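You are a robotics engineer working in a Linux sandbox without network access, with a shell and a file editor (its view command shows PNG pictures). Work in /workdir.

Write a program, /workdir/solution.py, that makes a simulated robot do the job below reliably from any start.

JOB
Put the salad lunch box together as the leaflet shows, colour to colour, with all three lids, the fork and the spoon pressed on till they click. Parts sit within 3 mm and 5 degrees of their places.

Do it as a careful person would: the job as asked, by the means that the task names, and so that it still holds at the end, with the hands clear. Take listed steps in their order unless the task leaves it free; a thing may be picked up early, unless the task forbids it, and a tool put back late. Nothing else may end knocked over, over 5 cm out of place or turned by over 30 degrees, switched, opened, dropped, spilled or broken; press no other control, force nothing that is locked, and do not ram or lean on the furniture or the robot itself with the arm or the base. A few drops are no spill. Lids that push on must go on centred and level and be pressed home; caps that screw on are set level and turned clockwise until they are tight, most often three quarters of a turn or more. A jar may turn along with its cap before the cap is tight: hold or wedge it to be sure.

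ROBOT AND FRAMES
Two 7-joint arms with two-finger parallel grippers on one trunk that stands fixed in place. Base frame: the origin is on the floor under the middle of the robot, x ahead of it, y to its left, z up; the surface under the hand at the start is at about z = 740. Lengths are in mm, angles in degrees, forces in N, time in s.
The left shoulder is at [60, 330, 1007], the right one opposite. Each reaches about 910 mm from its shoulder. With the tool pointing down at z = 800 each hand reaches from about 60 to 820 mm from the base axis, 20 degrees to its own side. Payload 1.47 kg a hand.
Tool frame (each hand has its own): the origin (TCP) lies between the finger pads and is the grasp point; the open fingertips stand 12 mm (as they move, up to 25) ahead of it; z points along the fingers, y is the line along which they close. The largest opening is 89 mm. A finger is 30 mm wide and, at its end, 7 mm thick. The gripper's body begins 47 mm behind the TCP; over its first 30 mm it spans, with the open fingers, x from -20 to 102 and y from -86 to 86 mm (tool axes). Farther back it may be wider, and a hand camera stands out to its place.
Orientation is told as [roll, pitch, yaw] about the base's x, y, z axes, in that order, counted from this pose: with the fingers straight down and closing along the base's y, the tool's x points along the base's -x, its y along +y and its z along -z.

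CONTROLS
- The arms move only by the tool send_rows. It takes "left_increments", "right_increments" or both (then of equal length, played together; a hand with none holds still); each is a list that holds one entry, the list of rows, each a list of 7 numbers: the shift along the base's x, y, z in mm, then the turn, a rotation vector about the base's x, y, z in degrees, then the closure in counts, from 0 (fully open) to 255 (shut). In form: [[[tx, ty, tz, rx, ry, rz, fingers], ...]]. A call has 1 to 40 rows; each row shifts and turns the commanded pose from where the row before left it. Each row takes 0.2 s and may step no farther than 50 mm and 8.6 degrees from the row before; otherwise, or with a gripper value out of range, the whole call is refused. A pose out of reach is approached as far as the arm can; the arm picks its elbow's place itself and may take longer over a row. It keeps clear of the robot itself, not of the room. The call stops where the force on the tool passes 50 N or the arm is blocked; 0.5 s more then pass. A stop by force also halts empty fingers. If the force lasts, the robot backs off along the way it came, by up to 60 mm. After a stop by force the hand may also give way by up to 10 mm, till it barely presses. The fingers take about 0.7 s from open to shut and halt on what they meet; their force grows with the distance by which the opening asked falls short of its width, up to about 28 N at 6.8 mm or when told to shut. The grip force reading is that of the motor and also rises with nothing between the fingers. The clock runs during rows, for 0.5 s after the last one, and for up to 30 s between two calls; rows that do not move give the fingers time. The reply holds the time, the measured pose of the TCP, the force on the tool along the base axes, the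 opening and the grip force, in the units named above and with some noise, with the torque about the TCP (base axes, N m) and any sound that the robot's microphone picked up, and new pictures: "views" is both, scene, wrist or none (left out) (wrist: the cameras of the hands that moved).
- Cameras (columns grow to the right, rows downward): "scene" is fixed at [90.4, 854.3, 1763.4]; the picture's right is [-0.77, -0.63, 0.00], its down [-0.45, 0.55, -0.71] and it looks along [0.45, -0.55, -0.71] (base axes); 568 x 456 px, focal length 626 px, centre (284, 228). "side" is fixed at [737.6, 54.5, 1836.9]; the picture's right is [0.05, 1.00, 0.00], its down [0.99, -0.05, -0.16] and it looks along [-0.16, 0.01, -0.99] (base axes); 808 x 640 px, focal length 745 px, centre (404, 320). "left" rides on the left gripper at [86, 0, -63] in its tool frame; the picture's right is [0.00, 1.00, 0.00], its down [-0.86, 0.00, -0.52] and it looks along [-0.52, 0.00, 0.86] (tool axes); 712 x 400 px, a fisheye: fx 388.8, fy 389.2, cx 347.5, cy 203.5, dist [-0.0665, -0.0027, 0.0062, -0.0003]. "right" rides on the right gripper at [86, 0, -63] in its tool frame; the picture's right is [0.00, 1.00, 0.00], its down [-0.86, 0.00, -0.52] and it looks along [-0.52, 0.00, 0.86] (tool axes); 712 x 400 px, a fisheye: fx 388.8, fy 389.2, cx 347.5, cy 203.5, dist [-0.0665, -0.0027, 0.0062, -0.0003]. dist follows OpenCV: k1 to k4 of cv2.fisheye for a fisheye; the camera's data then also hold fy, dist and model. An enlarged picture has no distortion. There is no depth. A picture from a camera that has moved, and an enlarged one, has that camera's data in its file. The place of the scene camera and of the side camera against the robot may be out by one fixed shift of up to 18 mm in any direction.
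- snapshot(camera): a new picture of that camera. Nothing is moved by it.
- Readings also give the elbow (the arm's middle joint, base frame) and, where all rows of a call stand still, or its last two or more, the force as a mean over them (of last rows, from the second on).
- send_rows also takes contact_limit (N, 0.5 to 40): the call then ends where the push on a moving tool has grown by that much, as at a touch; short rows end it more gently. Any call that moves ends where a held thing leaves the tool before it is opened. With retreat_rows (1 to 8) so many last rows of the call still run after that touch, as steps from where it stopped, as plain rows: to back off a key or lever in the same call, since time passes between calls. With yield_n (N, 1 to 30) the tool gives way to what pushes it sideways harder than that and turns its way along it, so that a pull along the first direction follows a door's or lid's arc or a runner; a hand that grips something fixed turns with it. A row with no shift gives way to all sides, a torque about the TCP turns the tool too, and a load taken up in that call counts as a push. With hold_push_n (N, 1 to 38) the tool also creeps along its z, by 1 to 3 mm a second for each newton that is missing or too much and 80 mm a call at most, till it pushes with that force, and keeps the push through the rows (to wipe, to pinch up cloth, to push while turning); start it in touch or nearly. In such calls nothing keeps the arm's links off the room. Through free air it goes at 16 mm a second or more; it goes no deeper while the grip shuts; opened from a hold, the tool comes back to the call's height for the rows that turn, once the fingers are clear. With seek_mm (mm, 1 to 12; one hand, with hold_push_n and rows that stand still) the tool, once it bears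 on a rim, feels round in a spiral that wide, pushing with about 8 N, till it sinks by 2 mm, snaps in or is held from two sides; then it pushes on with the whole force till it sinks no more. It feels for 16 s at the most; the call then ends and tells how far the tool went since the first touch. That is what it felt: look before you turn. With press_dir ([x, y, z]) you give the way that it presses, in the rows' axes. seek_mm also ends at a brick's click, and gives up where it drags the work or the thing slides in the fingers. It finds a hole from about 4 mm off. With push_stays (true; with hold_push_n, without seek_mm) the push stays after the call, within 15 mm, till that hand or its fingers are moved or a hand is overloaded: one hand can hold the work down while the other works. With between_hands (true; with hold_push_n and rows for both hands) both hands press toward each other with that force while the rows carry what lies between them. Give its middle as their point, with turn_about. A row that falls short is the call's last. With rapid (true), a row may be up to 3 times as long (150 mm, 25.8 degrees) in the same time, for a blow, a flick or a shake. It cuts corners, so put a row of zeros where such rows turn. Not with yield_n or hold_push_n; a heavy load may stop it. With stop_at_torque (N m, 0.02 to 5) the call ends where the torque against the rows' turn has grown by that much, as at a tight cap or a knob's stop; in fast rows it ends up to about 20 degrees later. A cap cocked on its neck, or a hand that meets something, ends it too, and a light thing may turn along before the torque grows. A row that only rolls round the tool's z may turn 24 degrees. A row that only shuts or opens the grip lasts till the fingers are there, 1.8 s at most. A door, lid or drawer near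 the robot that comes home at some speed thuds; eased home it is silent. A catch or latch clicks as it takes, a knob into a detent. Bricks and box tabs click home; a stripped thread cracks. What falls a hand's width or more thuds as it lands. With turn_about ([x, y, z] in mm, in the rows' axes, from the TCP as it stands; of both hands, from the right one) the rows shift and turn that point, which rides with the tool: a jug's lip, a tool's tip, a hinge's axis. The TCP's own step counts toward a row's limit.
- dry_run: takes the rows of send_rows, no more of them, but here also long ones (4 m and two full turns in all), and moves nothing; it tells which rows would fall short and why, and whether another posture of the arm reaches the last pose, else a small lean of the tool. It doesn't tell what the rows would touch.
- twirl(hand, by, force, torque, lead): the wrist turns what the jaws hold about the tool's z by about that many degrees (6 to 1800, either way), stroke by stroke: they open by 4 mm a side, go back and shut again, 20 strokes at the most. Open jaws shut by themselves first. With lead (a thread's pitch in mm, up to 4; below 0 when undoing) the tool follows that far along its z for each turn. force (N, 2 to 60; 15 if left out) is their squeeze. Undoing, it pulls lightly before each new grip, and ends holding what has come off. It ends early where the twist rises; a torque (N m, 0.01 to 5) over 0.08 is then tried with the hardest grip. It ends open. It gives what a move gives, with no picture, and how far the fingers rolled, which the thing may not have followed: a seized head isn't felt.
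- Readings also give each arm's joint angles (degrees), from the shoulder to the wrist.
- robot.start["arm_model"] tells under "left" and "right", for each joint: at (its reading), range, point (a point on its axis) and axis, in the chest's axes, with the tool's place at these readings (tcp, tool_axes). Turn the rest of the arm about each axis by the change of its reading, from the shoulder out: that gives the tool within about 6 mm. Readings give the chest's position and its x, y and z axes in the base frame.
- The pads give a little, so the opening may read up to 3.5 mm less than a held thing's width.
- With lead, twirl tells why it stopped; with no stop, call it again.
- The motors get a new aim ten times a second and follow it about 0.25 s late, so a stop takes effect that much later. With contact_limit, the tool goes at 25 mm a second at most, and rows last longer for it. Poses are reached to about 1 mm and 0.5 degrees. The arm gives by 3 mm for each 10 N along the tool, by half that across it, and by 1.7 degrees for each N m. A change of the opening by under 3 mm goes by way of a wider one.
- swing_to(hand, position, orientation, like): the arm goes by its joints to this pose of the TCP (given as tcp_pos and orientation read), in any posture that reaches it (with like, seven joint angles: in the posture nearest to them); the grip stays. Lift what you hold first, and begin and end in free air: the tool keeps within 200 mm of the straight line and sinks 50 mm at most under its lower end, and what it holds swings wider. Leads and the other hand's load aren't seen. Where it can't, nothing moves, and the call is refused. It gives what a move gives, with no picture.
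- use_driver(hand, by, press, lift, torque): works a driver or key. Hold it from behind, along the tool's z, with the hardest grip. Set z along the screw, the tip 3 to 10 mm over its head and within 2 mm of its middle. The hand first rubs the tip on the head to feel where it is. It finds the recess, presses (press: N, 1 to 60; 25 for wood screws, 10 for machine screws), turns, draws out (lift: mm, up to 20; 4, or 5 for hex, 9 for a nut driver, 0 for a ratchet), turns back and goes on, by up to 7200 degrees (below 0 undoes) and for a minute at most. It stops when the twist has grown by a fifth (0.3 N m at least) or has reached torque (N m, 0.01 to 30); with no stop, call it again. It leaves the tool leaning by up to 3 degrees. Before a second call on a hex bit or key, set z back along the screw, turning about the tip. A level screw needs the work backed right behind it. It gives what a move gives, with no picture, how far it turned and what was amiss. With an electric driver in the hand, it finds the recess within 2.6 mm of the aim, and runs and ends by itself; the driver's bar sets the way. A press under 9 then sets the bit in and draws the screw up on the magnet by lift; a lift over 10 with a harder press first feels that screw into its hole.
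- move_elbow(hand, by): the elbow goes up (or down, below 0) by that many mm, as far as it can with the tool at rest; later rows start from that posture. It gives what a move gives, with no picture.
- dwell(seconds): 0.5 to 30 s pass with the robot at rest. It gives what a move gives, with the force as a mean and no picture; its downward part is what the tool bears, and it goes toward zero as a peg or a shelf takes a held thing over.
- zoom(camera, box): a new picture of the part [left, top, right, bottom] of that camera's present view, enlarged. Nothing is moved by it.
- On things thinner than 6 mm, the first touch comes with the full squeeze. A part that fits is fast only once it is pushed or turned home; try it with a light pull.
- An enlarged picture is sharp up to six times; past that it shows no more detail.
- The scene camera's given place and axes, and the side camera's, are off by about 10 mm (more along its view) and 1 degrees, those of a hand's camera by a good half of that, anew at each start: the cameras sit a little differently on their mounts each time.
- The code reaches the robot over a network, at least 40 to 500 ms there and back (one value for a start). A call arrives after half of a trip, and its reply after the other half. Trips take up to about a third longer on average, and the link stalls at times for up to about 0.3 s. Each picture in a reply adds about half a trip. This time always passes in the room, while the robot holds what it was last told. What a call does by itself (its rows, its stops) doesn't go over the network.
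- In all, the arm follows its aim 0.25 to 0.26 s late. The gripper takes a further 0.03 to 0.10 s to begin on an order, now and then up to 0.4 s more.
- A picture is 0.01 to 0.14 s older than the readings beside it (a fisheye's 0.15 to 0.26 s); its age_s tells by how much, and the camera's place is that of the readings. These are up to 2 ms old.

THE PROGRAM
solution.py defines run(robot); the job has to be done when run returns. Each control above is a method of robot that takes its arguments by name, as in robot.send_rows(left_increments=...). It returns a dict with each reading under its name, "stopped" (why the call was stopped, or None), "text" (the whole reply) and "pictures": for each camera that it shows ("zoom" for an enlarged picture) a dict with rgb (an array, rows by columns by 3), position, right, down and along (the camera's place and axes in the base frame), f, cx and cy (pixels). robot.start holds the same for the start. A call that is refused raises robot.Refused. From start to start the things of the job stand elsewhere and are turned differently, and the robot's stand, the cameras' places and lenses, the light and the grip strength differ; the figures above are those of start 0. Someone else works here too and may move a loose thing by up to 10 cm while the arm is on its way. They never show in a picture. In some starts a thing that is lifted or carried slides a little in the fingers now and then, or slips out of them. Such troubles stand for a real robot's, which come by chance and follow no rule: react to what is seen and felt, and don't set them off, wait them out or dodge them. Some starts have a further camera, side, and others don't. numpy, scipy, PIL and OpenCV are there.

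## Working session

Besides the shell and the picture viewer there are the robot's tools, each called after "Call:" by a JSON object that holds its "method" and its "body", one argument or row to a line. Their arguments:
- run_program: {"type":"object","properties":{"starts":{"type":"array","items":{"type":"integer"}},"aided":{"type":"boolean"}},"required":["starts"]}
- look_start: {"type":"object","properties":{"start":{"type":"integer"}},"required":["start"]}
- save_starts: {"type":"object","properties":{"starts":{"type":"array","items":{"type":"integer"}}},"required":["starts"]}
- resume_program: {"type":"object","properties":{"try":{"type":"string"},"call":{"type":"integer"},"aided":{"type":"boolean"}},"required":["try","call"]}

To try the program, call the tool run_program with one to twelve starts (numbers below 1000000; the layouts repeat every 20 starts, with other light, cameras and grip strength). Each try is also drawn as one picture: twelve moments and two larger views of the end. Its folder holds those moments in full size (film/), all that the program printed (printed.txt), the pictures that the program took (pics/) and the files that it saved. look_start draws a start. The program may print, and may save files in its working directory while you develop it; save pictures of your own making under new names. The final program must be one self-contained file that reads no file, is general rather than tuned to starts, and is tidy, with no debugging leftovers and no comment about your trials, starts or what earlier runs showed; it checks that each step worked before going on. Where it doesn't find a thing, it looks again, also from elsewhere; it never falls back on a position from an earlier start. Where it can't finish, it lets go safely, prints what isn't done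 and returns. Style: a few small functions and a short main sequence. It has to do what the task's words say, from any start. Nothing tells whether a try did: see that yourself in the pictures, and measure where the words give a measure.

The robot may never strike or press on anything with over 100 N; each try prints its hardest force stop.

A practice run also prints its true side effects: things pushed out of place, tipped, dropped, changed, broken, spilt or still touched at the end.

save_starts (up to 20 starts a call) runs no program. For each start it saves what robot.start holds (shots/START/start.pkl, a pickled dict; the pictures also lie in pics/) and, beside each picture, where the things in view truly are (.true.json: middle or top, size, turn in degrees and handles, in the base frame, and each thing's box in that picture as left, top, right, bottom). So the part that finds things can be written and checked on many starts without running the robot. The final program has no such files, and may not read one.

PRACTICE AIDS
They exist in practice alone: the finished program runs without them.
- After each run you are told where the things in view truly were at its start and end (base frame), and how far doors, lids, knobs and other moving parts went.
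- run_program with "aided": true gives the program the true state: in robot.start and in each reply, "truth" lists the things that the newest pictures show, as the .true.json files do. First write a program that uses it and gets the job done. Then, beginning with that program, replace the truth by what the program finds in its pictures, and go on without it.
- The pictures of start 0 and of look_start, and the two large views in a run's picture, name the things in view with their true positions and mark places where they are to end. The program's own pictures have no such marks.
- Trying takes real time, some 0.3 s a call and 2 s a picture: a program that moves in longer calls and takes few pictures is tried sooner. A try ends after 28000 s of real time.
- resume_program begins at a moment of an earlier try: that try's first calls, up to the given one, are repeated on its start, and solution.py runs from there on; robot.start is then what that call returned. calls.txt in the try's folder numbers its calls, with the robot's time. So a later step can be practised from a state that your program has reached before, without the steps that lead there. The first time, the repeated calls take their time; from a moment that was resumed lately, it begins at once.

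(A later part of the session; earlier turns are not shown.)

```bash
cd /workdir/dev; cat brief.sh; cat wrap.py; ls ../runs/016_start59; grep -v '^   #' ../runs/016_start59/out.txt | cut -c1-220 | head -80
```

```text
#!/bin/bash
# plan lines, troubles and only the fits that are off
for d in "$@"; do echo "--- $d"; python3 - $d/out.txt <<'PY'
import sys,re
last=None; n=0; line=''
for l in open(sys.argv[1]):
    l=l.rstrip()
    if l.startswith('   #'):
        m=re.search(r'(REFUSED.*|left the tool|thud|blocked|passed|short|slid)',l)
        if not m: continue
        l='   #'+l.split()[1]+' '+l[m.start():][:50]
    elif l.startswith((' fit',' rec')):
        m=re.search(r'err \[(.*?)\] yaw (\S+) tilt (\S+)/(\S+)',l); s=re.search(r's=(\S+)',l)
        if m:
            e=[abs(float(x)) for x in m[1].split()]
            if max(e)<1.6 and abs(float(m[2]))<1.6 and abs(float(m[3])-float(m[4]))<4 and (not s or float(s[1])>.33): continue
        elif s and float(s[1])>.33: continue
        l=re.sub(r' +',' ',l)
    elif l.startswith(' cal'): continue
    elif l.startswith('=='): l=re.sub(r' +',' ',l).replace(' stage None','')
    elif l.startswith('MISFIT'): l='  ->'+re.sub(r' +',' ',l[l.index('['):])
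    if l==last: continue
    last=l; print(l[:170],end='') if l.startswith('  ->') else print('\n'+l[:170],end='')
print()
PY
done
"""runs the sources with logging of every fit against the truth"""
exec(open('/workdir/dev/load.py').read())
from proxy import Proxy
import traceback,shutil
REC=dict(views=[],fits=[]); ROB=[None]; DEPTH=[0]
def hook(owner,name):
    def deco(f):
        old=owner[name] if isinstance(owner,dict) else getattr(owner,name)
        new=lambda *a,**k:f(old,*a,**k)
        owner.__setitem__(name,new) if isinstance(owner,dict) else setattr(owner,name,new)
    return deco
@hook(Arm,'look')
def _(old,arm,*a,**k):
    v=old(arm,*a,**k); v.id=len(REC['views']); r=ROB[0]; v.truth=r.last.get('truth'); pic=dict(r.last['pictures']['zoom']); del pic['rgb']
    REC['views'].append(dict(call=r.n,cam=arm.name,pic=pic,truth=v.truth,tool=arm.pose,opening=arm.opening,gains=arm.gains)); return v
def err(part,T,views):
    ts=[t for v in views for t in truths(part,v.truth)]
    if not ts or T is None: return ''
    mid=np.ptp(part.corners[:,2])/2; c=apply(T,(0,0,mid)); t,tilt=min(ts,key=lambda t:norm(t[0][:3,3]-T[:3,3]))
    dy=0 if part.yaws==ROUND else (bearing(T[:3,0])-bearing(t[:3,0])+180/len(part.yaws))%(360/len(part.yaws))-180/len(part.yaws)
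    return f"err {(c-apply(t,(0,0,mid))).round(1)} yaw {dy:.1f} tilt {tilt_of(T):.1f}/{tilt}"
@hook(globals(),'fit')
def _(old,part,T,views,spread,*a,**k):
    F,s=old(part,T,views,spread,*a,**k)
    if not DEPTH[0]:
        REC['fits'].append(dict(name=part.name,T=T,F=F,views=[v.id for v in views],spread=spread,score=s,kind=next((k for k,v in globals().items() if v is spread),None)))
        print(f" fit{len(REC['fits'])-1} {part.name} v{[v.id for v in views]} s={s:.2f} d={show(inv(T)@F).round(1)}",err(part,F,views))
    return F,s
@hook(globals(),'recognise')
def _(old,part,views,*a,**k):
    DEPTH[0]+=1; t=time.process_time(); F=old(part,views,*a,**k); DEPTH[0]-=1
    REC['fits'].append(dict(name=part.name,T=None,F=F,views=[v.id for v in views]))
    print(f" rec{len(REC['fits'])-1} {part.name}",None if F is None else show(F).round(0),err(part,F,views),f"{time.process_time()-t:.1f}s"); return F
@hook(Job,'calibrate')
def _(old,job,*a):
    try: old(job,*a)
    finally: REC['mount']={a.name:a.mount for a in job.arms}; print(' cal',job.arms[0].mount,job.arms[1].mount,show(job.tub.pose))
@hook(Job,'transfer')
def _(old,job,part,p):
    print(f"== {part.name} {p.put.arm.name} cost {p.cost:.0f} lean {180-tilt_of(p.put.grasp):.0f} put {show(p.put.offset)[2:].round(0)}"); return old(job,part,p)
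@hook(Job,'set_down')
def _(old,job,part,arm,grasp,spot):
    print(f"== set down {part.name} {arm.name} lean {180-tilt_of(grasp):.0f}",show(spot).round(0)); return old(job,part,arm,grasp,spot)
@hook(Job,'push')
def _(old,job,part,force,slide=(0,0)):
    print(f"== push {part.name}",force,np.round(slide,1)); r=old(job,part,force,slide); print('MISFIT felt',[round(r,1)]); return r
@hook(globals(),'misfit')
def _(old,part):
    r=old(part); print("MISFIT",part.name,np.round(r,1),part.clicked); return r
def main(robot,body=None):
    ROB[0]=r=Proxy(robot); shutil.copytree('/workdir/dev/src','src',dirs_exist_ok=True)
    try: (body or run)(r)
    except BaseException: traceback.print_exc(file=sys.stdout)
    finally: pickle.dump(REC,open('rec.pkl','wb'))

def true_pose(part,near=None):
    ts=truths(part,sum([v['truth'] or [] for v in REC['views'][::-1]],[])+ROB[0].start['truth'])
    return ts[0][0] if near is None else min(ts,key=lambda t:norm(t[0][:3,3]-near[:3,3]))[0]
def collect(robot):
    def body(r):
        job=Job(r); job.identify=lambda *a:None; job.survey(); REC['inspect']={}
        for part in job.parts[1:]:
            part.pose=true_pose(part)
            try: REC['inspect'][part.name]=[v.id for v in job.inspect(part)]
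            except r.Refused as e: print('REFUSED',part.name,e)
    main(robot,body)
calls.txt
film
film.png
out.txt
pics
printed.txt
rec.pkl
solution.py
src
 rec0 tub [679.  62. 761.   0.  -0.   0.] err [ 1.7 -0.4  8.7] yaw 0.2 tilt 0.4/0 4.5s
 cal [ 1.03 -2.33  8.26  0.17 -0.21 -0.64] [-1.71 -0.1   8.65 -0.1   0.07  0.3 ] [677.24  61.68 751.85   0.     0.    -0.03]
 rec1 freezer pack [634. 214. 752.  -1.  -0.   1.] err [ 0.3 -0.4  0.2] yaw -0.1 tilt 1.1/0 0.6s
 rec2 freezer pack [671. 299. 753.  -0.  -0.  19.] err [ 0.3 -0.4  0.7] yaw -0.1 tilt 0.4/0 0.3s
 rec3 drain grid [477. 395. 752.  -0.  -0.  70.] err [ 0.1 -0.4  0.2] yaw 0.4 tilt 0.5/0 0.5s
 rec4 crouton pot [540.  77. 752.   0.  -0.  21.] err [ 0.3 -0.4 -0. ] yaw 0.0 tilt 0.2/0 14.7s
 rec5 dressing pot [ 423.  207.  760.   16.   87. -162.] err [-0.  -0.3  0.1] yaw 0.0 tilt 87.1/87 11.3s
 rec6 crouton lid [406. -81. 740.  -0.   0.  22.] err [ 0.1 -0.4 -0. ] yaw 0.0 tilt 0.2/0 2.9s
 rec7 dressing lid [401. 133. 739.  -0.   0.  25.] err [ 0.1 -0.3 -0.7] yaw 0.0 tilt 0.3/0 2.1s
 rec8 long divider [679. -98. 753.  -4.  -0.  -0.] err [0.2 0.1 0.5] yaw -0.0 tilt 3.6/3 0.9s
 rec9 short divider [668. 426. 752.   0.  -0.  90.] err [ 0.6 -0.6 -0.4] yaw 0.0 tilt 0.1/0 0.5s
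 rec10 box lid [ 598. -326.  752.    0.    0.  162.] err [ 0.3 -0.3 -0.4] yaw 0.4 tilt 0.4/0 1.9s
 rec11 spoon [479. -81. 760.  -0.  -1. -90.] err [ 0.3  0.5 -0. ] yaw 0.1 tilt 0.7/0 0.9s
 rec12 fork [479.  99. 759.  -1.   1. -90.] err [ 0.1  0.2 -1.3] yaw -0.1 tilt 1.1/0 0.5s
 rec13 freezer pack [671. 299. 753.   0.  -0.  19.] err [ 0.2 -0.5  0.6] yaw -0.2 tilt 0.3/0 0.3s
== freezer pack left cost 16 lean 0 put [  4.  10.   0. 180.]
 fit14 freezer pack v[27] s=0.51 d=[ 0.1  0.1 -0.1 -0.  -0.3 -0.1] err [ 0.2 -0.4  0.5] yaw -0.3 tilt 0.3/0
 fit15 freezer pack v[28] s=0.50 d=[ 0.   0.1 -0.2 -0.  -0.   0.1] err [ 0.2 -0.2  0.3] yaw -0.2 tilt 0.3/0
 fit16 freezer pack v[29, 30] s=0.52 d=[-0.3  0.1 -0.  -0.   0.4  0. ] err [0.5 0.3 0.4] yaw -0.1 tilt 9.7/9
 fit17 tub v[29, 30] s=0.62 d=[-0.1  0.1  0.  -0.   0.   0. ] err [ 0.1 -0.2 -0.1] yaw -0.0 tilt 0.0/0
 fit18 freezer pack v[31, 32, 33] s=0.61 d=[-0.5 -0.2 -0.2 -0.4  0.1 -0.3] err [ 0.2  0.4 -0.3] yaw -0.3 tilt 0.5/0
 fit19 tub v[31, 32, 33] s=0.82 d=[-0.  -0.3 -0.  -0.   0.  -0. ] err [ 0.1 -0.5 -0.1] yaw -0.1 tilt 0.0/0
MISFIT freezer pack [ 0.1 -0.2  0.2] False
 rec20 freezer pack [634. 215. 752.   1.   0.   1.] err [ 0.3 -0.1  0.1] yaw -0.1 tilt 1.0/0 0.3s
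there is no way to take the freezer pack
 rec21 freezer pack [634. 215. 752.   1.   0.   1.] err [ 0.3 -0.1  0.4] yaw -0.1 tilt 0.8/0 0.3s
there is no way to take the freezer pack
 rec22 freezer pack [634. 215. 752.   1.   0.   1.] err [ 0.1 -0.1 -0.3] yaw -0.0 tilt 1.0/0 0.3s
there is no way to take the freezer pack
 rec23 freezer pack [634. 215. 753.   1.   0.   1.] err [ 0.2 -0.1  0.5] yaw -0.1 tilt 0.9/0 0.3s
there is no way to take the freezer pack
 rec24 freezer pack [634. 215. 752.   1.   0.   1.] err [ 0.3 -0.1 -0. ] yaw -0.0 tilt 0.9/0 0.3s
there is no way to take the freezer pack
 rec25 freezer pack [634. 215. 752.   1.   0.   1.] err [ 0.1 -0.1 -0.3] yaw -0.0 tilt 0.9/0 0.3s
there is no way to take the freezer pack
 rec26 freezer pack [634. 215. 751.   1.   0.   1.] err [ 0.2 -0.2 -0.9] yaw -0.1 tilt 0.8/0 0.3s
there is no way to take the freezer pack
 rec27 freezer pack [634. 215. 752.   1.   0.   1.] err [ 0.3 -0.2 -0.2] yaw -0.0 tilt 0.8/0 0.2s
there is no way to take the freezer pack
Stopped: the freezer pack is not in its place. Not done: freezer pack, drain grid, crouton pot, dressing pot, crouton lid, dressing lid, long divider, short divider, box lid, spoon, fork
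```

```bash
cd /workdir/dev; for s in 54 47 58 49 50; do ./brief.sh ../runs/016_start$s | tail -50; done
```

```text
== push short divider 4 [0 0]  ->[np.float64(0.2)]
== box lid right cost 28 lean 40 put [0. 0. 0. 0.]
 fit77 tub v[116, 117] s=0.12 d=[ 3.5 -6.2 -0. -0. -0. 0.2] err [ 19.8 -88.8 -0.1] yaw 0.1 tilt 0.0/0
== set down box lid right lean 40 [ 623. -224. 752. 0. -0. 109.]
the tub is no longer where it was
== box lid right cost 42 lean 60 put [0. 0. 0. 0.]
 fit83 tub v[126, 127] s=0.09 d=[ 2.8 -2.2 0. 0. 0. -2.6] err [ 14.2 -125.5 -0.1] yaw 3.5 tilt 0.0/0
== set down box lid right lean 60 [ 624. -224. 752. 0. 0. 109.]
the tub is no longer where it was
   #576 REFUSED it found no way there; nothing moved
   #578 REFUSED it found no way there; nothing moved
   #579 REFUSED it found no way there; nothing moved
the left arm finds no way
   #581 REFUSED it found no way there; nothing moved
   #583 REFUSED it found no way there; nothing moved
   #584 REFUSED it found no way there; nothing moved
the left arm finds no way
   #586 REFUSED it found no way there; nothing moved
   #588 REFUSED it found no way there; nothing moved
   #589 REFUSED it found no way there; nothing moved
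the left arm finds no way
   #591 REFUSED it found no way there; nothing moved
   #593 REFUSED it found no way there; nothing moved
   #594 REFUSED it found no way there; nothing moved
the left arm finds no way
   #596 REFUSED it found no way there; nothing moved
   #598 REFUSED it found no way there; nothing moved
   #599 REFUSED it found no way there; nothing moved
the left arm finds no way
   #601 REFUSED it found no way there; nothing moved
   #603 REFUSED it found no way there; nothing moved
   #604 REFUSED it found no way there; nothing moved
the left arm finds no way
Stopped: the box lid is not in its place. Not done: box lid, spoon, fork
   #606 REFUSED it found no way there; nothing moved
   #608 REFUSED it found no way there; nothing moved
   #609 REFUSED it found no way there; nothing moved
Traceback (most recent call last):
  File "/workdir/dev/wrap.py", line 52, in main
    try: (body or run)(r)
         ~~~~~~~~~~~~~^^^
  File "/workdir/dev/src/f_job.py", line 372, in run
    job.park(arm)
    ~~~~~~~~^^^^^
  File "/workdir/dev/src/f_job.py", line 27, in park
    arm.swing(T)
    ~~~~~~~~~^^^
  File "/workdir/dev/src/d_arm.py", line 101, in swing
    raise Trouble(f"the {self.name} arm finds no way")
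wrap.Trouble: the left arm finds no way
 rec66 long divider None 0.1s
 rec67 long divider None 0.0s
 rec68 long divider None 0.0s
 rec69 long divider None 0.4s
 rec70 long divider None 0.0s
 rec71 long divider None 0.0s
the long divider is not to be seen
 rec72 long divider None 0.1s
 rec73 long divider None 0.0s
 rec74 long divider None 0.0s
 rec75 long divider None 0.4s
 rec76 long divider None 0.0s
 rec77 long divider None 0.0s
the long divider is not to be seen
 rec78 long divider None 0.1s
 rec79 long divider None 0.0s
 rec80 long divider None 0.0s
 rec81 long divider None 0.2s
 rec82 long divider None 0.0s
 rec83 long divider None 0.0s
the long divider is not to be seen
 rec84 long divider None 0.1s
 rec85 long divider None 0.0s
 rec86 long divider None 0.0s
 rec87 long divider None 0.3s
 rec88 long divider None 0.0s
 rec89 long divider None 0.0s
the long divider is not to be seen
 rec90 long divider None 0.1s
 rec91 long divider None 0.0s
 rec92 long divider None 0.0s
 rec93 long divider None 0.2s
 rec94 long divider None 0.0s
 rec95 long divider None 0.0s
the long divider is not to be seen
 rec96 long divider None 0.1s
 rec97 long divider None 0.0s
 rec98 long divider None 0.0s
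 rec99 long divider None 0.3s
 rec100 long divider None 0.0s
 rec101 long divider None 0.0s
the long divider is not to be seen
 rec102 long divider None 0.1s
 rec103 long divider None 0.0s
 rec104 long divider None 0.0s
 rec105 long divider None 0.2s
 rec106 long divider None 0.0s
 rec107 long divider None 0.0s
the long divider is not to be seen
Stopped: the long divider is not in its place. Not done: long divider, short divider, box lid, spoon, fork
--- ../runs/016_start58

 rec0 tub [676. 61. 743. -1. -0. -0.] err [-1. -0.4 -8.8] yaw -0.3 tilt 0.8/0 3.6s
== freezer pack left cost 26 lean 0 put [ 4. 10. 0. 180.]  ->[ 1.3 -0.1 0.1] False
== push freezer pack 5 [-10.4 38.6]  ->[np.float64(-0.4)]
== freezer pack left cost 28 lean 0 put [ 8. -5. 0. 180.]
 fit23 freezer pack v[41] s=0.04 d=[-6.4 3.5 -0. -0. -0. -0.9] err [ 5.8 61.2 -0. ] yaw -0.6 tilt 0.1/0
the freezer pack is no longer where it was
== freezer pack left cost 33 lean 10 put [ 5. -5. 0. 180.]  ->[1.3 0. 0.6] False
== drain grid left cost 7 lean 0 put [ 0. 0. 0. 180.]  ->[0.8 0.4 0.2] False
== crouton pot right cost 11 lean 10 put [ 0. 0. 0. 45.]  ->[0.9 0.7 0. ] False
== dressing pot right cost 12 lean 0 put [ 0. 0. 0. 45.]  ->[0.7 0.5 0. ] False
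== crouton lid right cost 14 lean 10 put [ 0. 0. 0. 45.]  ->[ 0.8 -0.1 0. ] True
== dressing lid left cost 6 lean 0 put [ 0. 0. 0. -45.]  ->[1.1 0. 0. ] True
== long divider right cost 8 lean 10 put [0. 0. 0. 0.]
 fit67 long divider v[105] s=0.58 d=[ 0. 0.8 -0. -0. -0. 0.1] err [ 0.1 1.6 -0.1] yaw 0.0 tilt 0.0/3
 fit68 long divider v[106] s=0.51 d=[ 0. 0.1 -0. -0.4 -0. 0.1] err [ 0.1 1.9 -0.2] yaw 0.1 tilt 0.4/3
== push long divider 4 [0 0]  ->[np.float64(-0.0)]
== short divider left cost 28 lean 10 put [ 12. 0. 0. 180.]
== push short divider 4 [0 0]  ->[np.float64(-0.8)]
== box lid right cost 15 lean 20 put [0. 0. 0. 0.]
 fit80 tub v[121, 122] s=0.27 d=[-0.4 -0. -0. -0. 0. 0. ] err [-0.4 -0.5 -0.2] yaw 0.1 tilt 0.0/0
 fit82 tub v[123, 124, 125] s=0.21 d=[ 0.1 -0.2 0. 0. -0. 0.1] err [-0.3 -0.6 -0.2] yaw 0.2 tilt 0.0/0  ->[0.3 0.4 0.1] True
== spoon left cost 23 lean 10 put [0. 4. 0. 0.]
 fit86 spoon v[131, 132] s=0.41 d=[ 0.6 -0. -3.2 -0. -3.3 -0.1] err [ 0.4 0. -3.7] yaw 0.1 tilt 5.3/5  ->[ 0.2 -1.3 0. ] True
== fork left cost 8 lean 0 put [0. 0. 0. 0.]
 fit92 fork v[140] s=0.30 d=[-0.2 0.5 -0.2 -0. 0.3 -0. ] err [ 0.3 -0.1 -1.1] yaw 0.0 tilt 0.3/0
 fit93 fork v[141, 142] s=0.30 d=[-0.4 0.2 -1.1 0. 1.4 0.1] err [-0.2 -0.4 -1.6] yaw 0.3 tilt 1.5/0
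 fit95 fork v[143, 144, 145] s=0.58 d=[-0.3 0.1 -2. 0.2 1.2 -0. ] err [ 0.2 -0.5 -1.7] yaw 0.2 tilt 1.2/0  ->[ 0.2 -2. 0. ] True
--- ../runs/016_start49

 rec0 tub [725. 18. 746. -0. 1. 1.] err [-1.4 6. -6.2] yaw 0.6 tilt 0.9/0 3.2s
== freezer pack left cost 32 lean 10 put [ 4. 10. 0. 180.]  ->[ 1. -0.3 0.5] False
== freezer pack left cost 25 lean 10 put [ 5. -5. 0. 180.]  ->[ 1. -0.2 0.2] False
== drain grid left cost 24 lean 20 put [ 0. 0. 0. 180.]  ->[0.4 0.4 0.2] False
== crouton pot right cost 17 lean 20 put [ 0. 0. 0. 45.]  ->[0.6 0.5 0. ] False
== dressing pot left cost 12 lean 20 put [ 0. 0. 0. -30.]  ->[1.1 0.1 0. ] False
== crouton lid right cost 25 lean 20 put [ 0. 0. 0. 45.]  ->[ 0.6 -0.1 0. ] True
== dressing lid left cost 26 lean 10 put [ 0. 0. 0. -45.]  ->[0.5 0.2 0. ] True
== long divider right cost 10 lean 20 put [0. 0. 0. 0.]
 fit63 long divider v[97] s=0.52 d=[ 0. 1.3 -0. 0.6 -0. -0. ] err [ 0.4 1.9 -0.3] yaw 0.1 tilt 0.6/3
 fit65 long divider v[99, 100] s=0.49 d=[-0.1 0.2 1.7 -0. -0.3 0. ] err [ 0.3 -0.3 1.6] yaw 0.2 tilt 0.5/0
== push long divider 4 [0 0]  ->[np.float64(-0.6)]
== short divider left cost 45 lean 40 put [ 12. 0. 0. 180.]
== push short divider 4 [0 0]  ->[np.float64(-0.5)]
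== set down box lid right lean 0 [ 409. -389. 740. 0. 0. -90.]
== box lid right cost 27 lean 40 put [0. 0. 0. 0.]
 fit79 box lid v[119] s=0.04 d=[ 1.2 0.2 0. 0. -0. 0.4] err [76.1 40.5 -0.5] yaw 0.5 tilt 0.1/0
the box lid is no longer where it was
== box lid right cost 43 lean 40 put [0. 0. 0. 0.]
 fit84 tub v[125, 126] s=0.28 d=[ 0.5 -0.2 0. -0. 0. 0.1] err [ 0.7 -0.4 -0.3] yaw 0.3 tilt 0.0/0
 fit86 tub v[127, 128, 129] s=0.20 d=[0.2 0.1 0. 0. 0. 0. ] err [-0.1 -0.3 -0.3] yaw 0.3 tilt 0.0/0  ->[0.5 0.7 0.1] True
== spoon left cost 41 lean 30 put [1. 8. 0. 0.]  ->[ 0.4 -0.7 0.1] False
== push spoon 20 [0 0]  ->[np.float64(0.2)]  ->[ 0.2 -1.2 0.1] True
== fork left cost 11 lean 10 put [0. 0. 0. 0.]  ->[ 0.5 -0.7 0.2] True
--- ../runs/016_start50

 rec0 tub [679. 112. 745. -1. 0. 0.] err [ 2.3 0.6 -6.5] yaw 0.1 tilt 0.8/0 2.5s
== freezer pack left cost 30 lean 0 put [ 4. 10. 0. 180.]  ->[ 0.8 -0.1 0.9] False
== freezer pack left cost 28 lean 0 put [ 8. -5. 0. 180.]  ->[0.9 0.1 0.3] False
== drain grid left cost 19 lean 20 put [ 0. 0. 0. 180.]  ->[0.4 0.1 0.2] False
== crouton pot left cost 14 lean 10 put [ 0. 0. 0. -45.]  ->[0.6 0.3 0. ] False
== dressing pot left cost 3 lean 0 put [ 0. 0. 0. -45.]  ->[0.6 0.3 0. ] False
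== crouton lid left cost 11 lean 10 put [ 0. 0. 0. -45.]  ->[ 0.6 -0.1 0. ] True
== dressing lid left cost 6 lean 0 put [ 0. 0. 0. -45.]
 fit57 dressing lid v[88] s=0.02 d=[-1.4 1.2 0. -0. -0. -0.1] err [-10.5 90.3 -0.2] yaw 0.0 tilt 0.2/0
the dressing lid is no longer where it was
== dressing lid left cost 6 lean 0 put [ 0. 0. 0. -45.]  ->[ 0.7 -0. 0. ] True
 rec65 long divider [679. -50. 749. -7. 0. -0.] err [-0.1 0.2 -3. ] yaw -0.0 tilt 7.0/3 0.7s
== long divider right cost 11 lean 20 put [0. 0. 0. 0.]
 fit66 long divider v[102] s=0.57 d=[-0. 1.1 -0. 0.7 0. -0.1] err [-0. 2.8 -3.1] yaw -0.1 tilt 0.7/3
 fit67 long divider v[103] s=0.50 d=[-0. -0.3 -0. -0. 0. -0.1] err [-0.1 2.5 -3.1] yaw -0.1 tilt 0.7/3
== push long divider 4 [0 0]  ->[np.float64(0.3)]
== short divider left cost 25 lean 10 put [ 12. 0. 0. 180.]
== push short divider 4 [0 0]  ->[np.float64(0.4)]
== box lid right cost 20 lean 30 put [0. 0. 0. 0.]
 fit81 tub v[120, 121] s=0.31 d=[-0.7 -0.3 0. 0. 0. 0. ] err [-0.4 -0.1 -0.3] yaw -0.1 tilt 0.0/0
 fit83 tub v[122, 123, 124] s=0.21 d=[ 0.4 0. 0. 0. 0. -0. ] err [ 0. -0.1 -0.3] yaw -0.1 tilt 0.0/0  ->[0.6 0.5 0. ] True
== spoon left cost 20 lean 0 put [0. 4. 0. 0.]  ->[ 0.2 -0.5 0.1] True
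== fork left cost 8 lean 0 put [0. 0. 0. 0.]  ->[ 0.5 -1.4 0.2] True
```

```bash
cd /workdir/dev; n=$(grep -n '== box lid right cost 28' ../runs/016_start54/out.txt | cut -d: -f1); sed -n "$((n-25)),$((n+90))p" ../runs/016_start54/out.txt | cut -c1-200
```

```text
   # 479 send l 821.9 [676.7, 94.6, 888.9] [-0.1, 1.7, 89.5] F [-0.12, -0.21, 0.06] M [0.05, -0.01, -0.03] w 2.8 25.3 q [-1, 47, 35, 69, -24, 71, -58]  
   # 480 send l 823.3 [675.5, 95.1, 888.3] [-0.1, 1.7, 89.0] F [0.12, -0.06, -0.26] M [0.02, 0.01, -0.01] w 2.8 25.0 q [-1, 46, 35, 70, -24, 70, -58]  
   # 481 send l 831.2 [676.1, 95.5, 820.4] [0.0, 1.5, 89.1] F [1.87, 1.01, 0.49] M [0.0, -0.04, 0.04] w 2.8 24.6 q [-1, 51, 32, 74, -26, 62, -57] {'contact_limit': 5} 
   # 482 send l 832.9 [675.3, 94.5, 820.7] [0.4, 1.7, 89.2] F [0.5, 0.05, 1.42] M [0.03, 0.0, 0.0] w 7.6 0.0 q [-1, 51, 33, 73, -26, 63, -57]  
   # 483 send l 835.4 [675.0, 95.1, 939.4] [0.4, 1.7, 89.1] F [0.3, 0.0, -1.2] M [0.02, 0.0, 0.01] w 7.6 0.1 q [1, 45, 34, 63, -22, 78, -60]  
== push short divider 4 [0 0]
   # 484 send l 837.8 [675.4, 95.2, 940.1] [0.4, 1.7, 89.2] F [0.7, 0.2, -1.0] M [-0.03, 0.02, 0.0] w 7.6 0.0 q [1, 45, 34, 63, -22, 78, -60]  
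   # 485 swin l 839.9 [676.0, 95.6, 940.2] [0.1, -0.1, 165.1] F [0.3, 0.2, 0.3] M [-0.04, 0.04, 0.02] w 7.6 0.0 q [20, 41, 0, 62, 0, 76, 6]  
   # 486 send l 841.2 [675.9, 95.1, 940.0] [0.1, -0.1, 165.0] F [-0.02, 0.14, 0.06] M [-0.01, 0.0, -0.01] w 0.0 22.6 q [20, 41, 1, 62, 0, 76, 6]  
   # 487 send l 845.9 [675.8, 95.1, 852.1] [-0.1, 0.3, 165.0] F [-0.01, 0.29, -0.28] M [0.03, 0.01, -0.01] w 0.0 23.0 q [21, 44, 1, 73, -1, 63, 6] {'contact_limit': 5} 
   # 488 send l 850.0 [676.5, 94.8, 832.4] [-0.1, 0.3, 165.0] F [-1.0, -0.1, 0.7] M [0.0, 0.05, -0.01] w 0.0 22.4 q [20, 45, 1, 73, -1, 61, 6] {'contact_limit': 2} stopped in row 17 (left hand): LIMIT
   # 489 send l 853.1 [676.8, 94.7, 832.3] [-0.1, 0.4, 165.0] F [-1.09, 0.55, 3.9] M [0.03, 0.0, -0.01] w 0.0 22.5 q [20, 45, 1, 74, -1, 61, 6] {'hold_push_n': 4, 'press_dir': [0, 0, -1]} 
   # 490 send l 855.6 [676.8, 95.3, 936.9] [-0.1, 0.3, 165.0] F [-0.8, -1.0, 1.0] M [-0.03, 0.01, -0.02] w 0.0 22.7 q [20, 41, 1, 63, -1, 75, 6]  
MISFIT felt [np.float64(0.2)]
   # 491 send l 856.8 [676.8, 95.1, 940.2] [-0.1, 0.3, 165.0] F [0.3, 0.6, 0.4] M [-0.02, 0.02, 0.0] w 0.0 23.0 q [20, 41, 1, 63, -1, 76, 6]  
   # 492 swin l 860.3 [495.5, 560.1, 1052.4] [1.2, 80.1, 115.7] F [0.6, 0.2, 0.3] M [0.02, -0.02, 0.01] w 0.0 22.8 q [-62, 25, 7, 96, 62, 109, -127]  
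   # 493 send l 862.0 [495.8, 559.9, 1052.2] [-0.1, 80.1, 114.4] F [0.2, 0.16, -0.09] M [0.02, -0.02, 0.0] w 88.6 0.2 q [-62, 25, 7, 96, 62, 109, -128]  
   # 494 send r 863.0 [495.8, -234.4, 1052.1] [1.1, 79.8, -113.3] F [-0.08, 0.04, 0.2] M [-0.03, 0.0, 0.0] w 88.1 0.0 q [35, -19, -48, 143, 79, 65, -128]  
   # 495 swin r 866.4 [554.4, -244.0, 1002.5] [-0.1, 29.0, -170.4] F [-0.4, 1.1, -0.3] M [0.0, -0.01, -0.01] w 88.1 0.0 q [11, -13, -1, 136, -1, 28, 1]  
   # 496 send r 867.5 [554.3, -244.0, 1002.7] [-0.1, 29.1, -170.3] F [0.23, 0.13, -0.22] M [-0.01, 0.0, 0.03] w 88.1 0.2 q [11, -13, -1, 136, -1, 28, 1]  
   # 498 swin r 869.3 [626.5, -315.3, 998.2] [-20.7, 14.1, -175.5] F [-0.3, -0.2, -1.7] M [0.01, 0.01, -0.02] w 88.1 0.0 q [-18, 11, 12, 104, 24, 58, -25]  
   # 499 send r 870.4 [626.3, -315.6, 998.3] [-20.6, 14.2, -175.5] F [-0.15, -0.09, -0.32] M [0.04, 0.02, -0.02] w 88.1 0.1 q [-18, 10, 12, 104, 24, 58, -25]  
   # 501 swin r 872.9 [598.0, -151.1, 998.2] [20.7, 13.9, -164.8] F [-0.5, 0.0, 0.4] M [-0.02, 0.02, 0.03] w 88.1 0.1 q [46, 11, -21, 104, -22, 58, 23]  
   # 502 send r 874.0 [597.9, -150.9, 998.2] [20.7, 13.9, -164.7] F [0.26, -0.09, -0.21] M [0.06, -0.01, 0.0] w 88.1 0.0 q [46, 11, -21, 104, -22, 58, 23]  
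 rec73 box lid [ 623. -224.  752.    0.   -0.  109.] err [-0.1  0.1  0. ] yaw 0.4 tilt 0.1/0 0.6s
== box lid right cost 28 lean 40 put [0. 0. 0. 0.]
   # 504 send r 875.8 [597.9, -150.9, 998.1] [20.7, 13.9, -164.8] F [-0.22, -0.04, 0.06] M [-0.01, -0.01, 0.0] w 88.1 0.1 q [46, 11, -21, 104, -22, 58, 23]  
   # 505 swin r 878.4 [620.2, -217.1, 939.9] [0.0, 39.9, 109.4] F [0.4, -0.4, 0.4] M [-0.01, 0.02, -0.04] w 88.1 0.1 q [53, 27, -33, 98, -29, 64, 107]  
   # 506 send r 879.5 [620.1, -217.1, 939.9] [0.1, 39.8, 109.5] F [-0.06, -0.09, -0.15] M [0.01, -0.03, 0.0] w 88.1 0.0 q [53, 27, -33, 98, -29, 64, 107]  
 fit74 box lid v[114] s=0.57 d=[-0.   0.  -0.   0.1  0.  -0.1] err [-0.1  0.1 -0. ] yaw 0.3 tilt 0.1/0
   # 508 send r 881.4 [620.1, -217.1, 939.9] [0.1, 39.8, 109.5] F [-0.22, -0.21, 0.08] M [0.02, -0.01, -0.02] w 36.3 0.1 q [53, 27, -33, 98, -29, 64, 107]  
   # 509 send r 882.9 [620.5, -216.8, 902.5] [0.1, 40.2, 109.4] F [0.12, -0.04, -0.16] M [0.0, 0.02, -0.02] w 36.3 0.0 q [52, 30, -32, 100, -29, 60, 109]  
   # 510 send r 887.2 [620.7, -216.4, 823.8] [0.1, 40.2, 109.4] F [0.16, -0.04, -0.28] M [0.03, 0.01, -0.01] w 36.3 0.1 q [50, 38, -31, 102, -28, 52, 114] {'contact_limit': 5} 
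 fit75 box lid v[115] s=0.54 d=[ 0.2 -0.4 -0.2  0.  -0.1  0. ] err [ 0.2  0.5 -0.3] yaw 0.3 tilt 0.1/0
   # 512 send r 890.8 [620.6, -216.7, 793.9] [0.1, 39.7, 109.4] F [-0.18, 0.21, -0.15] M [-0.03, 0.01, 0.0] w 36.3 0.0 q [49, 41, -30, 102, -28, 49, 115] {'contact_limit': 4} 
   # 513 send r 892.1 [620.6, -216.7, 794.0] [0.0, 39.7, 109.3] F [-0.01, -0.03, 0.17] M [-0.01, 0.12, -0.03] w 14.1 28.1 q [49, 41, -30, 102, -28, 49, 115]  
   # 514 send r 894.6 [620.9, -216.6, 902.7] [0.0, 39.7, 109.4] F [0.1, 0.6, -1.4] M [0.01, 0.0, 0.01] w 14.1 28.0 q [52, 30, -32, 100, -28, 60, 109]  
   # 515 send r 901.3 [674.9, 154.0, 902.1] [-0.4, 40.2, -91.0] F [0.1, 0.03, -1.67] M [0.01, -0.05, 0.01] w 14.1 27.3 q [15, 61, 33, 54, 9, 50, -67]  
 fit76 box lid v[116, 117] s=0.40 d=[-0.3 -0.4  0.  -0.   0.2 -0.2] err [-0.5 -0.2 -0.6] yaw 0.0 tilt 0.5/1
 fit77 tub v[116, 117] s=0.12 d=[ 3.5 -6.2 -0.  -0.  -0.   0.2] err [ 19.8 -88.8  -0.1] yaw 0.1 tilt 0.0/0
== set down box lid right lean 40 [ 623. -224.  752.    0.   -0.  109.]
   # 518 send r 909.0 [620.6, -216.9, 902.9] [0.6, 39.8, 110.1] F [0.07, -0.27, -1.47] M [0.0, -0.02, -0.05] w 14.1 28.1 q [50, 29, -30, 100, -30, 61, 109]  
   # 519 send r 913.7 [620.9, -216.9, 814.1] [0.0, 39.9, 109.3] F [-0.38, -0.05, -1.99] M [0.04, 0.04, -0.01] w 14.1 28.1 q [49, 38, -29, 102, -29, 51, 115] {'contact_limit': 4} 
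   # 520 send r 917.0 [621.2, -217.2, 794.1] [0.0, 39.7, 109.3] F [-0.7, -0.3, 0.2] M [0.16, 0.08, 0.0] w 14.1 28.2 q [48, 40, -29, 102, -29, 49, 116] {'contact_limit': 3} stopped in row 13 (right han
   # 521 send r 918.5 [621.1, -216.5, 794.2] [0.0, 40.2, 109.3] F [-0.06, -0.04, -0.04] M [0.02, -0.01, 0.01] w 24.3 0.1 q [48, 40, -29, 102, -29, 50, 116]  
   # 522 send r 921.3 [620.6, -216.7, 940.0] [0.0, 40.2, 109.3] F [-1.0, -0.7, 0.0] M [-0.01, 0.04, 0.02] w 24.3 0.1 q [51, 26, -31, 98, -30, 65, 108]  
the tub is no longer where it was
   # 523 send r 922.2 [620.6, -216.8, 939.7] [0.0, 40.2, 109.3] F [0.13, -0.28, 0.06] M [0.0, -0.04, -0.03] w 24.3 0.0 q [51, 26, -31, 98, -30, 65, 108]  
   # 524 swin r 924.5 [567.9, 37.4, 976.4] [0.0, 45.0, -144.3] F [-0.4, 0.2, 0.8] M [-0.04, 0.03, -0.01] w 24.3 0.0 q [-10, 15, 42, 121, -52, 5, 42]  
   # 525 send r 926.1 [568.0, 37.6, 976.5] [-0.2, 45.0, -144.3] F [0.03, 0.07, -0.14] M [0.0, 0.03, 0.02] w 88.7 0.1 q [-10, 15, 42, 121, -52, 5, 42]  
   # 527 swin r 928.6 [686.3, 21.3, 997.4] [-21.6, 21.4, -152.6] F [-0.5, -0.5, 0.0] M [0.03, 0.01, 0.03] w 88.7 0.1 q [12, 37, 18, 70, 15, 55, -14]  
   # 528 send r 929.7 [686.3, 21.3, 997.4] [-21.5, 21.4, -152.7] F [0.05, 0.09, -0.02] M [-0.02, 0.01, 0.02] w 88.7 0.1 q [12, 37, 18, 70, 15, 55, -14]  
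   # 530 swin r 931.8 [589.3, 154.5, 996.9] [21.4, 21.5, -135.8] F [0.4, -0.6, 0.9] M [-0.02, -0.01, 0.03] w 88.7 0.1 q [58, 36, -15, 71, -17, 55, 15]  
   # 531 send r 932.9 [589.2, 154.7, 996.9] [21.4, 21.5, -135.7] F [-0.27, 0.03, -0.09] M [0.01, -0.02, 0.06] w 88.7 0.1 q [58, 36, -15, 71, -17, 55, 15]  
 rec78 tub [659. 245. 752.  -0.  -0.   0.] err [-0.6 -0.3 -0.4] yaw 0.1 tilt 0.1/0 1.6s
   # 533 send r 935.9 [589.2, 154.7, 996.9] [21.4, 21.5, -135.7] F [-0.01, -0.13, -0.13] M [-0.04, 0.0, -0.01] w 88.7 0.1 q [58, 36, -15, 71, -17, 55, 15]  
   # 534 swin r 938.2 [554.8, -243.8, 1002.6] [-0.1, 29.0, -170.1] F [-0.7, -1.4, -0.2] M [-0.02, 0.01, 0.0] w 88.7 0.2 q [10, -13, 0, 136, 0, 28, 0]  
   # 535 send r 939.3 [555.1, -243.4, 1002.4] [0.0, 29.0, -170.0] F [-0.18, -0.1, -0.19] M [0.02, 0.01, 0.01] w 88.7 0.0 q [10, -13, 0, 136, 0, 28, 0]  
   # 537 swin r 941.2 [627.7, -315.3, 998.2] [-20.8, 14.1, -175.2] F [-0.7, 1.1, 0.2] M [0.01, -0.01, -0.02] w 88.7 0.1 q [-18, 11, 12, 103, 24, 59, -25]  
   # 538 send r 942.3 [627.5, -315.5, 998.2] [-20.7, 14.1, -175.3] F [0.14, -0.14, 0.03] M [0.01, 0.01, 0.02] w 88.7 0.0 q [-18, 11, 12, 104, 24, 58, -25]  
   # 540 swin r 944.8 [598.4, -150.8, 998.6] [20.6, 13.9, -164.9] F [0.5, 0.0, -0.2] M [0.02, -0.02, 0.02] w 88.7 0.1 q [46, 11, -22, 104, -22, 58, 23]  
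   # 541 send r 946.0 [598.3, -150.7, 998.4] [20.6, 13.9, -164.9] F [-0.13, -0.29, -0.02] M [-0.02, 0.01, 0.03] w 88.7 0.0 q [46, 11, -22, 104, -22, 58, 23]  
 rec79 box lid [ 624. -224.  752.    0.   -0.  109.] err [-0.2 -0.5 -0.4] yaw 0.3 tilt 0.2/0 0.8s
== box lid right cost 42 lean 60 put [0. 0. 0. 0.]
   # 543 send r 948.1 [598.3, -150.7, 998.4] [20.6, 13.9, -164.9] F [-0.28, 0.1, -0.12] M [0.0, -0.02, 0.01] w 88.7 0.0 q [46, 11, -22, 104, -22, 58, 23]  
   # 544 swin r 950.8 [621.4, -217.4, 940.2] [0.1, 60.0, 109.3] F [0.5, 0.4, 0.3] M [0.0, -0.03, 0.01] w 88.7 0.0 q [64, 37, -41, 97, -39, 69, 116]  
   # 545 send r 951.9 [621.3, -217.3, 940.1] [0.2, 60.0, 109.5] F [-0.19, 0.01, -0.09] M [0.01, 0.01, -0.02] w 88.7 0.1 q [64, 37, -41, 97, -39, 69, 116]  
 fit80 box lid v[124] s=0.64 d=[ 0.4 -0.   0.   0.   0.  -0. ] err [-0.3 -0.1 -0.4] yaw 0.3 tilt 0.0/0
   # 547 send r 953.9 [621.3, -217.3, 940.1] [0.2, 60.0, 109.5] F [-0.1, 0.11, 0.1] M [0.01, -0.01, -0.01] w 36.4 0.0 q [64, 37, -41, 97, -39, 69, 116]  
   # 548 send r 955.5 [620.7, -215.8, 898.8] [0.2, 60.0, 109.5] F [0.28, 0.44, 0.06] M [-0.01, 0.03, 0.0] w 36.4 0.1 q [63, 40, -40, 98, -38, 66, 119]  
   # 549 send r 959.8 [621.0, -216.5, 820.4] [-0.7, 60.1, 108.6] F [-0.3, -0.2, 0.0] M [0.01, 0.0, -0.02] w 36.4 0.0 q [60, 49, -38, 97, -37, 60, 125] {'contact_limit': 5} 
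 fit81 box lid v[125] s=0.61 d=[-0.  -0.3 -0.1  0.1  0.  -0. ] err [ 0.  -0.  -0.5] yaw 0.3 tilt 0.1/0
   # 551 send r 963.6 [621.0, -215.8, 789.2] [0.2, 60.1, 109.4] F [-0.15, -0.27, -0.4] M [0.0, -0.02, -0.03] w 36.4 0.1 q [59, 53, -36, 96, -36, 59, 127] {'contact_limit': 4} 
   # 552 send r 964.9 [620.9, -215.9, 789.3] [0.2, 60.1, 109.4] F [-0.12, -0.15, -0.04] M [-0.07, -0.05, -0.03] w 14.0 27.9 q [59, 53, -36, 96, -36, 59, 127]  
   # 553 send r 967.4 [620.8, -216.6, 898.6] [0.2, 60.0, 109.4] F [1.0, -0.7, -0.9] M [0.0, 0.04, 0.02] w 14.0 28.1 q [63, 40, -40, 98, -38, 66, 120]  
   # 554 send r 974.7 [658.8, 235.9, 898.1] [0.4, 60.0, -89.3] F [0.19, 0.49, -1.47] M [-0.01, 0.03, 0.0] w 14.0 28.1 q [14, 72, 48, 52, 15, 36, -79]  
 fit82 box lid v[126, 127] s=0.38 d=[ 0.2  0.   0.5 -0.1 -0.1 -0.3] err [-0.1 -0.6  0.8] yaw 0.1 tilt 0.2/0
 fit83 tub v[126, 127] s=0.09 d=[ 2.8 -2.2  0.   0.   0.  -2.6] err [  14.2 -125.5   -0.1] yaw 3.5 tilt 0.0/0
== set down box lid right lean 60 [ 624. -224.  752.    0.    0.  109.]
   # 557 send r 983.1 [620.7, -215.9, 898.4] [-0.2, 59.9, 109.0] F [-0.15, -0.04, -1.32] M [0.01, 0.0, 0.02] w 14.0 28.0 q [63, 40, -40, 98, -38, 66, 120]  
   # 558 send r 987.8 [621.4, -215.9, 808.1] [0.6, 60.2, 109.8] F [-0.12, 0.07, -1.52] M [-0.01, 0.0, 0.02] w 14.0 28.3 q [60, 51, -37, 96, -36, 60, 125] {'contact_limit': 4} 
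   # 559 send r 991.0 [621.2, -216.1, 789.5] [0.1, 60.0, 109.1] F [-0.2, 0.0, 0.1] M [-0.04, 0.01, -0.12] w 14.0 27.9 q [59, 53, -36, 96, -36, 59, 127] {'contact_limit': 3} stopped in row 13 (right ha
   # 560 send r 992.3 [621.2, -216.1, 789.4] [0.1, 60.0, 109.1] F [-0.16, 0.02, 0.01] M [0.01, -0.02, 0.02] w 24.5 0.1 q [59, 53, -36, 96, -36, 59, 127]  
   # 561 send r 995.0 [621.8, -215.8, 940.3] [0.8, 60.2, 109.8] F [-0.9, 0.0, 0.3] M [0.0, -0.02, 0.03] w 24.5 0.2 q [64, 37, -41, 96, -39, 70, 116]  
the tub is no longer where it was
   # 562 send r 996.0 [621.6, -216.0, 940.3] [0.8, 60.3, 109.8] F [-0.25, -0.33, 0.31] M [0.01, 0.01, 0.03] w 24.5 0.1 q [64, 37, -41, 96, -39, 70, 116]  
   # 563 swin r 1001.5 [479.0, -152.0, 1052.1] [0.2, 80.1, -114.1] F [0.0, -0.6, 0.9] M [0.0, 0.04, -0.03] w 24.5 0.0 q [73, -49, -61, 150, 73, 24, -125]  
   # 564 send r 1003.4 [479.2, -152.5, 1052.4] [0.1, 80.1, -114.2] F [0.04, 0.14, 0.1] M [-0.01, 0.0, 0.02] w 88.7 0.1 q [73, -49, -61, 149, 73, 24, -125]  
   # 565 send l 1004.3 [495.9, 559.5, 1052.2] [-0.1, 80.1, 114.4] F [-0.13, -0.06, 0.15] M [-0.01, 0.01, -0.04] w 88.6 0.0 q [-62, 25, 7, 96, 62, 108, -128]  
   # 566 swin l 1008.1 [558.0, 220.2, 993.0] [0.1, 37.0, 167.7] F [0.3, 0.1, 0.1] M [0.0, 0.02, 0.03] w 88.6 0.1 q [50, -15, -39, 141, -28, 15, 21]  
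   # 567 send l 1009.1 [557.9, 220.1, 992.9] [0.1, 37.0, 167.6] F [-0.1, -0.09, -0.14] M [-0.04, -0.03, -0.02] w 88.6 0.2 q [50, -15, -39, 141, -28, 15, 21]  
   # 569 swin l 1011.3 [628.4, 118.8, 1000.8] [-20.5, 14.1, 162.5] F [-0.2, 0.1, 0.2] M [0.03, 0.02, 0.0] w 88.6 0.1 q [40, 18, -15, 94, -21, 60, 21]  
   # 570 send l 1012.4 [628.5, 118.9, 1001.0] [-20.4, 14.2, 162.5] F [-0.06, -0.01, -0.07] M [0.0, 0.01, 0.01] w 88.6 0.0 q [40, 18, -15, 94, -21, 60, 21]  
   # 572 swin l 1014.7 [664.7, 282.3, 1000.9] [20.5, 14.2, 172.7] F [0.2, 0.7, -0.4] M [-0.02, 0.0, 0.01] w 88.6 0.1 q [-16, 18, 16, 94, 20, 60, -21]  
   # 573 send l 1015.8 [664.9, 282.7, 1000.8] [20.5, 14.1, 172.7] F [-0.03, -0.18, 0.03] M [-0.02, 0.02, 0.0] w 88.6 0.1 q [-16, 18, 16, 94, 20, 60, -21]  
 rec84 tub [648. 368. 751.  -0.  -0.  -6.] err [-0.1  0.  -0.6] yaw 0.5 tilt 0.1/0 2.0s
   # 575 send l 1019.2 [664.9, 282.7, 1000.9] [20.5, 14.1, 172.7] F [-0.19, -0.08, -0.01] M [-0.03, 0.0, 0.03] w 88.6 0.1 q [-16, 18, 16, 94, 20, 60, -21]  
   # 576 swing_to REFUSED it found no way there; nothing moved
   # 577 swin l 1022.0 [480.9, 389.9, 1090.4] [0.2, 24.9, 179.9] F [0.0, 0.6, -0.1] M [-0.01, 0.02, -0.02] w 88.6 0.0 q [-10, -29, 0, 133, 6, 52, -13]  
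   # 578 swing_to REFUSED it found no way there; nothing moved
   # 579 swing_to REFUSED it found no way there; nothing moved
the left arm finds no way
   # 580 send l 1024.1 [479.7, 390.4, 1090.4] [0.2, 24.9, 179.9] F [-0.03, 0.16, -0.01] M [-0.03, 0.02, 0.0] w 88.6 0.0 q [-10, -30, 0, 133, 6, 52, -13]  
   # 581 swing_to REFUSED it found no way there; nothing moved
   # 582 swin l 1025.4 [479.7, 390.3, 1090.3] [0.2, 24.9, 179.9] F [0.7, 0.4, -0.9] M [0.01, -0.02, 0.03] w 88.6 0.0 q [-10, -30, 0, 133, 6, 52, -13]  
   # 583 swing_to REFUSED it found no way there; nothing moved
   # 584 swing_to REFUSED it found no way there; nothing moved
the left arm finds no way
   # 585 send l 1026.8 [479.7, 390.3, 1090.3] [0.2, 24.9, 179.9] F [-0.14, -0.06, -0.21] M [-0.02, -0.01, 0.0] w 88.6 0.0 q [-10, -30, 0, 133, 6, 52, -13]  
   # 586 swing_to REFUSED it found no way there; nothing moved
   # 587 swin l 1027.8 [479.7, 390.3, 1090.3] [0.2, 24.9, 179.9] F [0.4, -0.3, 0.2] M [0.01, 0.01, 0.01] w 88.6 0.1 q [-10, -30, 0, 133, 6, 52, -13]  
   # 588 swing_to REFUSED it found no way there; nothing moved
   # 589 swing_to REFUSED it found no way there; nothing moved
the left arm finds no way
   # 590 send l 1029.3 [479.7, 390.3, 1090.3] [0.2, 24.9, 179.9] F [0.2, 0.07, 0.25] M [-0.04, 0.03, -0.02] w 88.6 0.1 q [-10, -30, 0, 133, 6, 52, -13]  
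   # 591 swing_to REFUSED it found no way there; nothing moved
```

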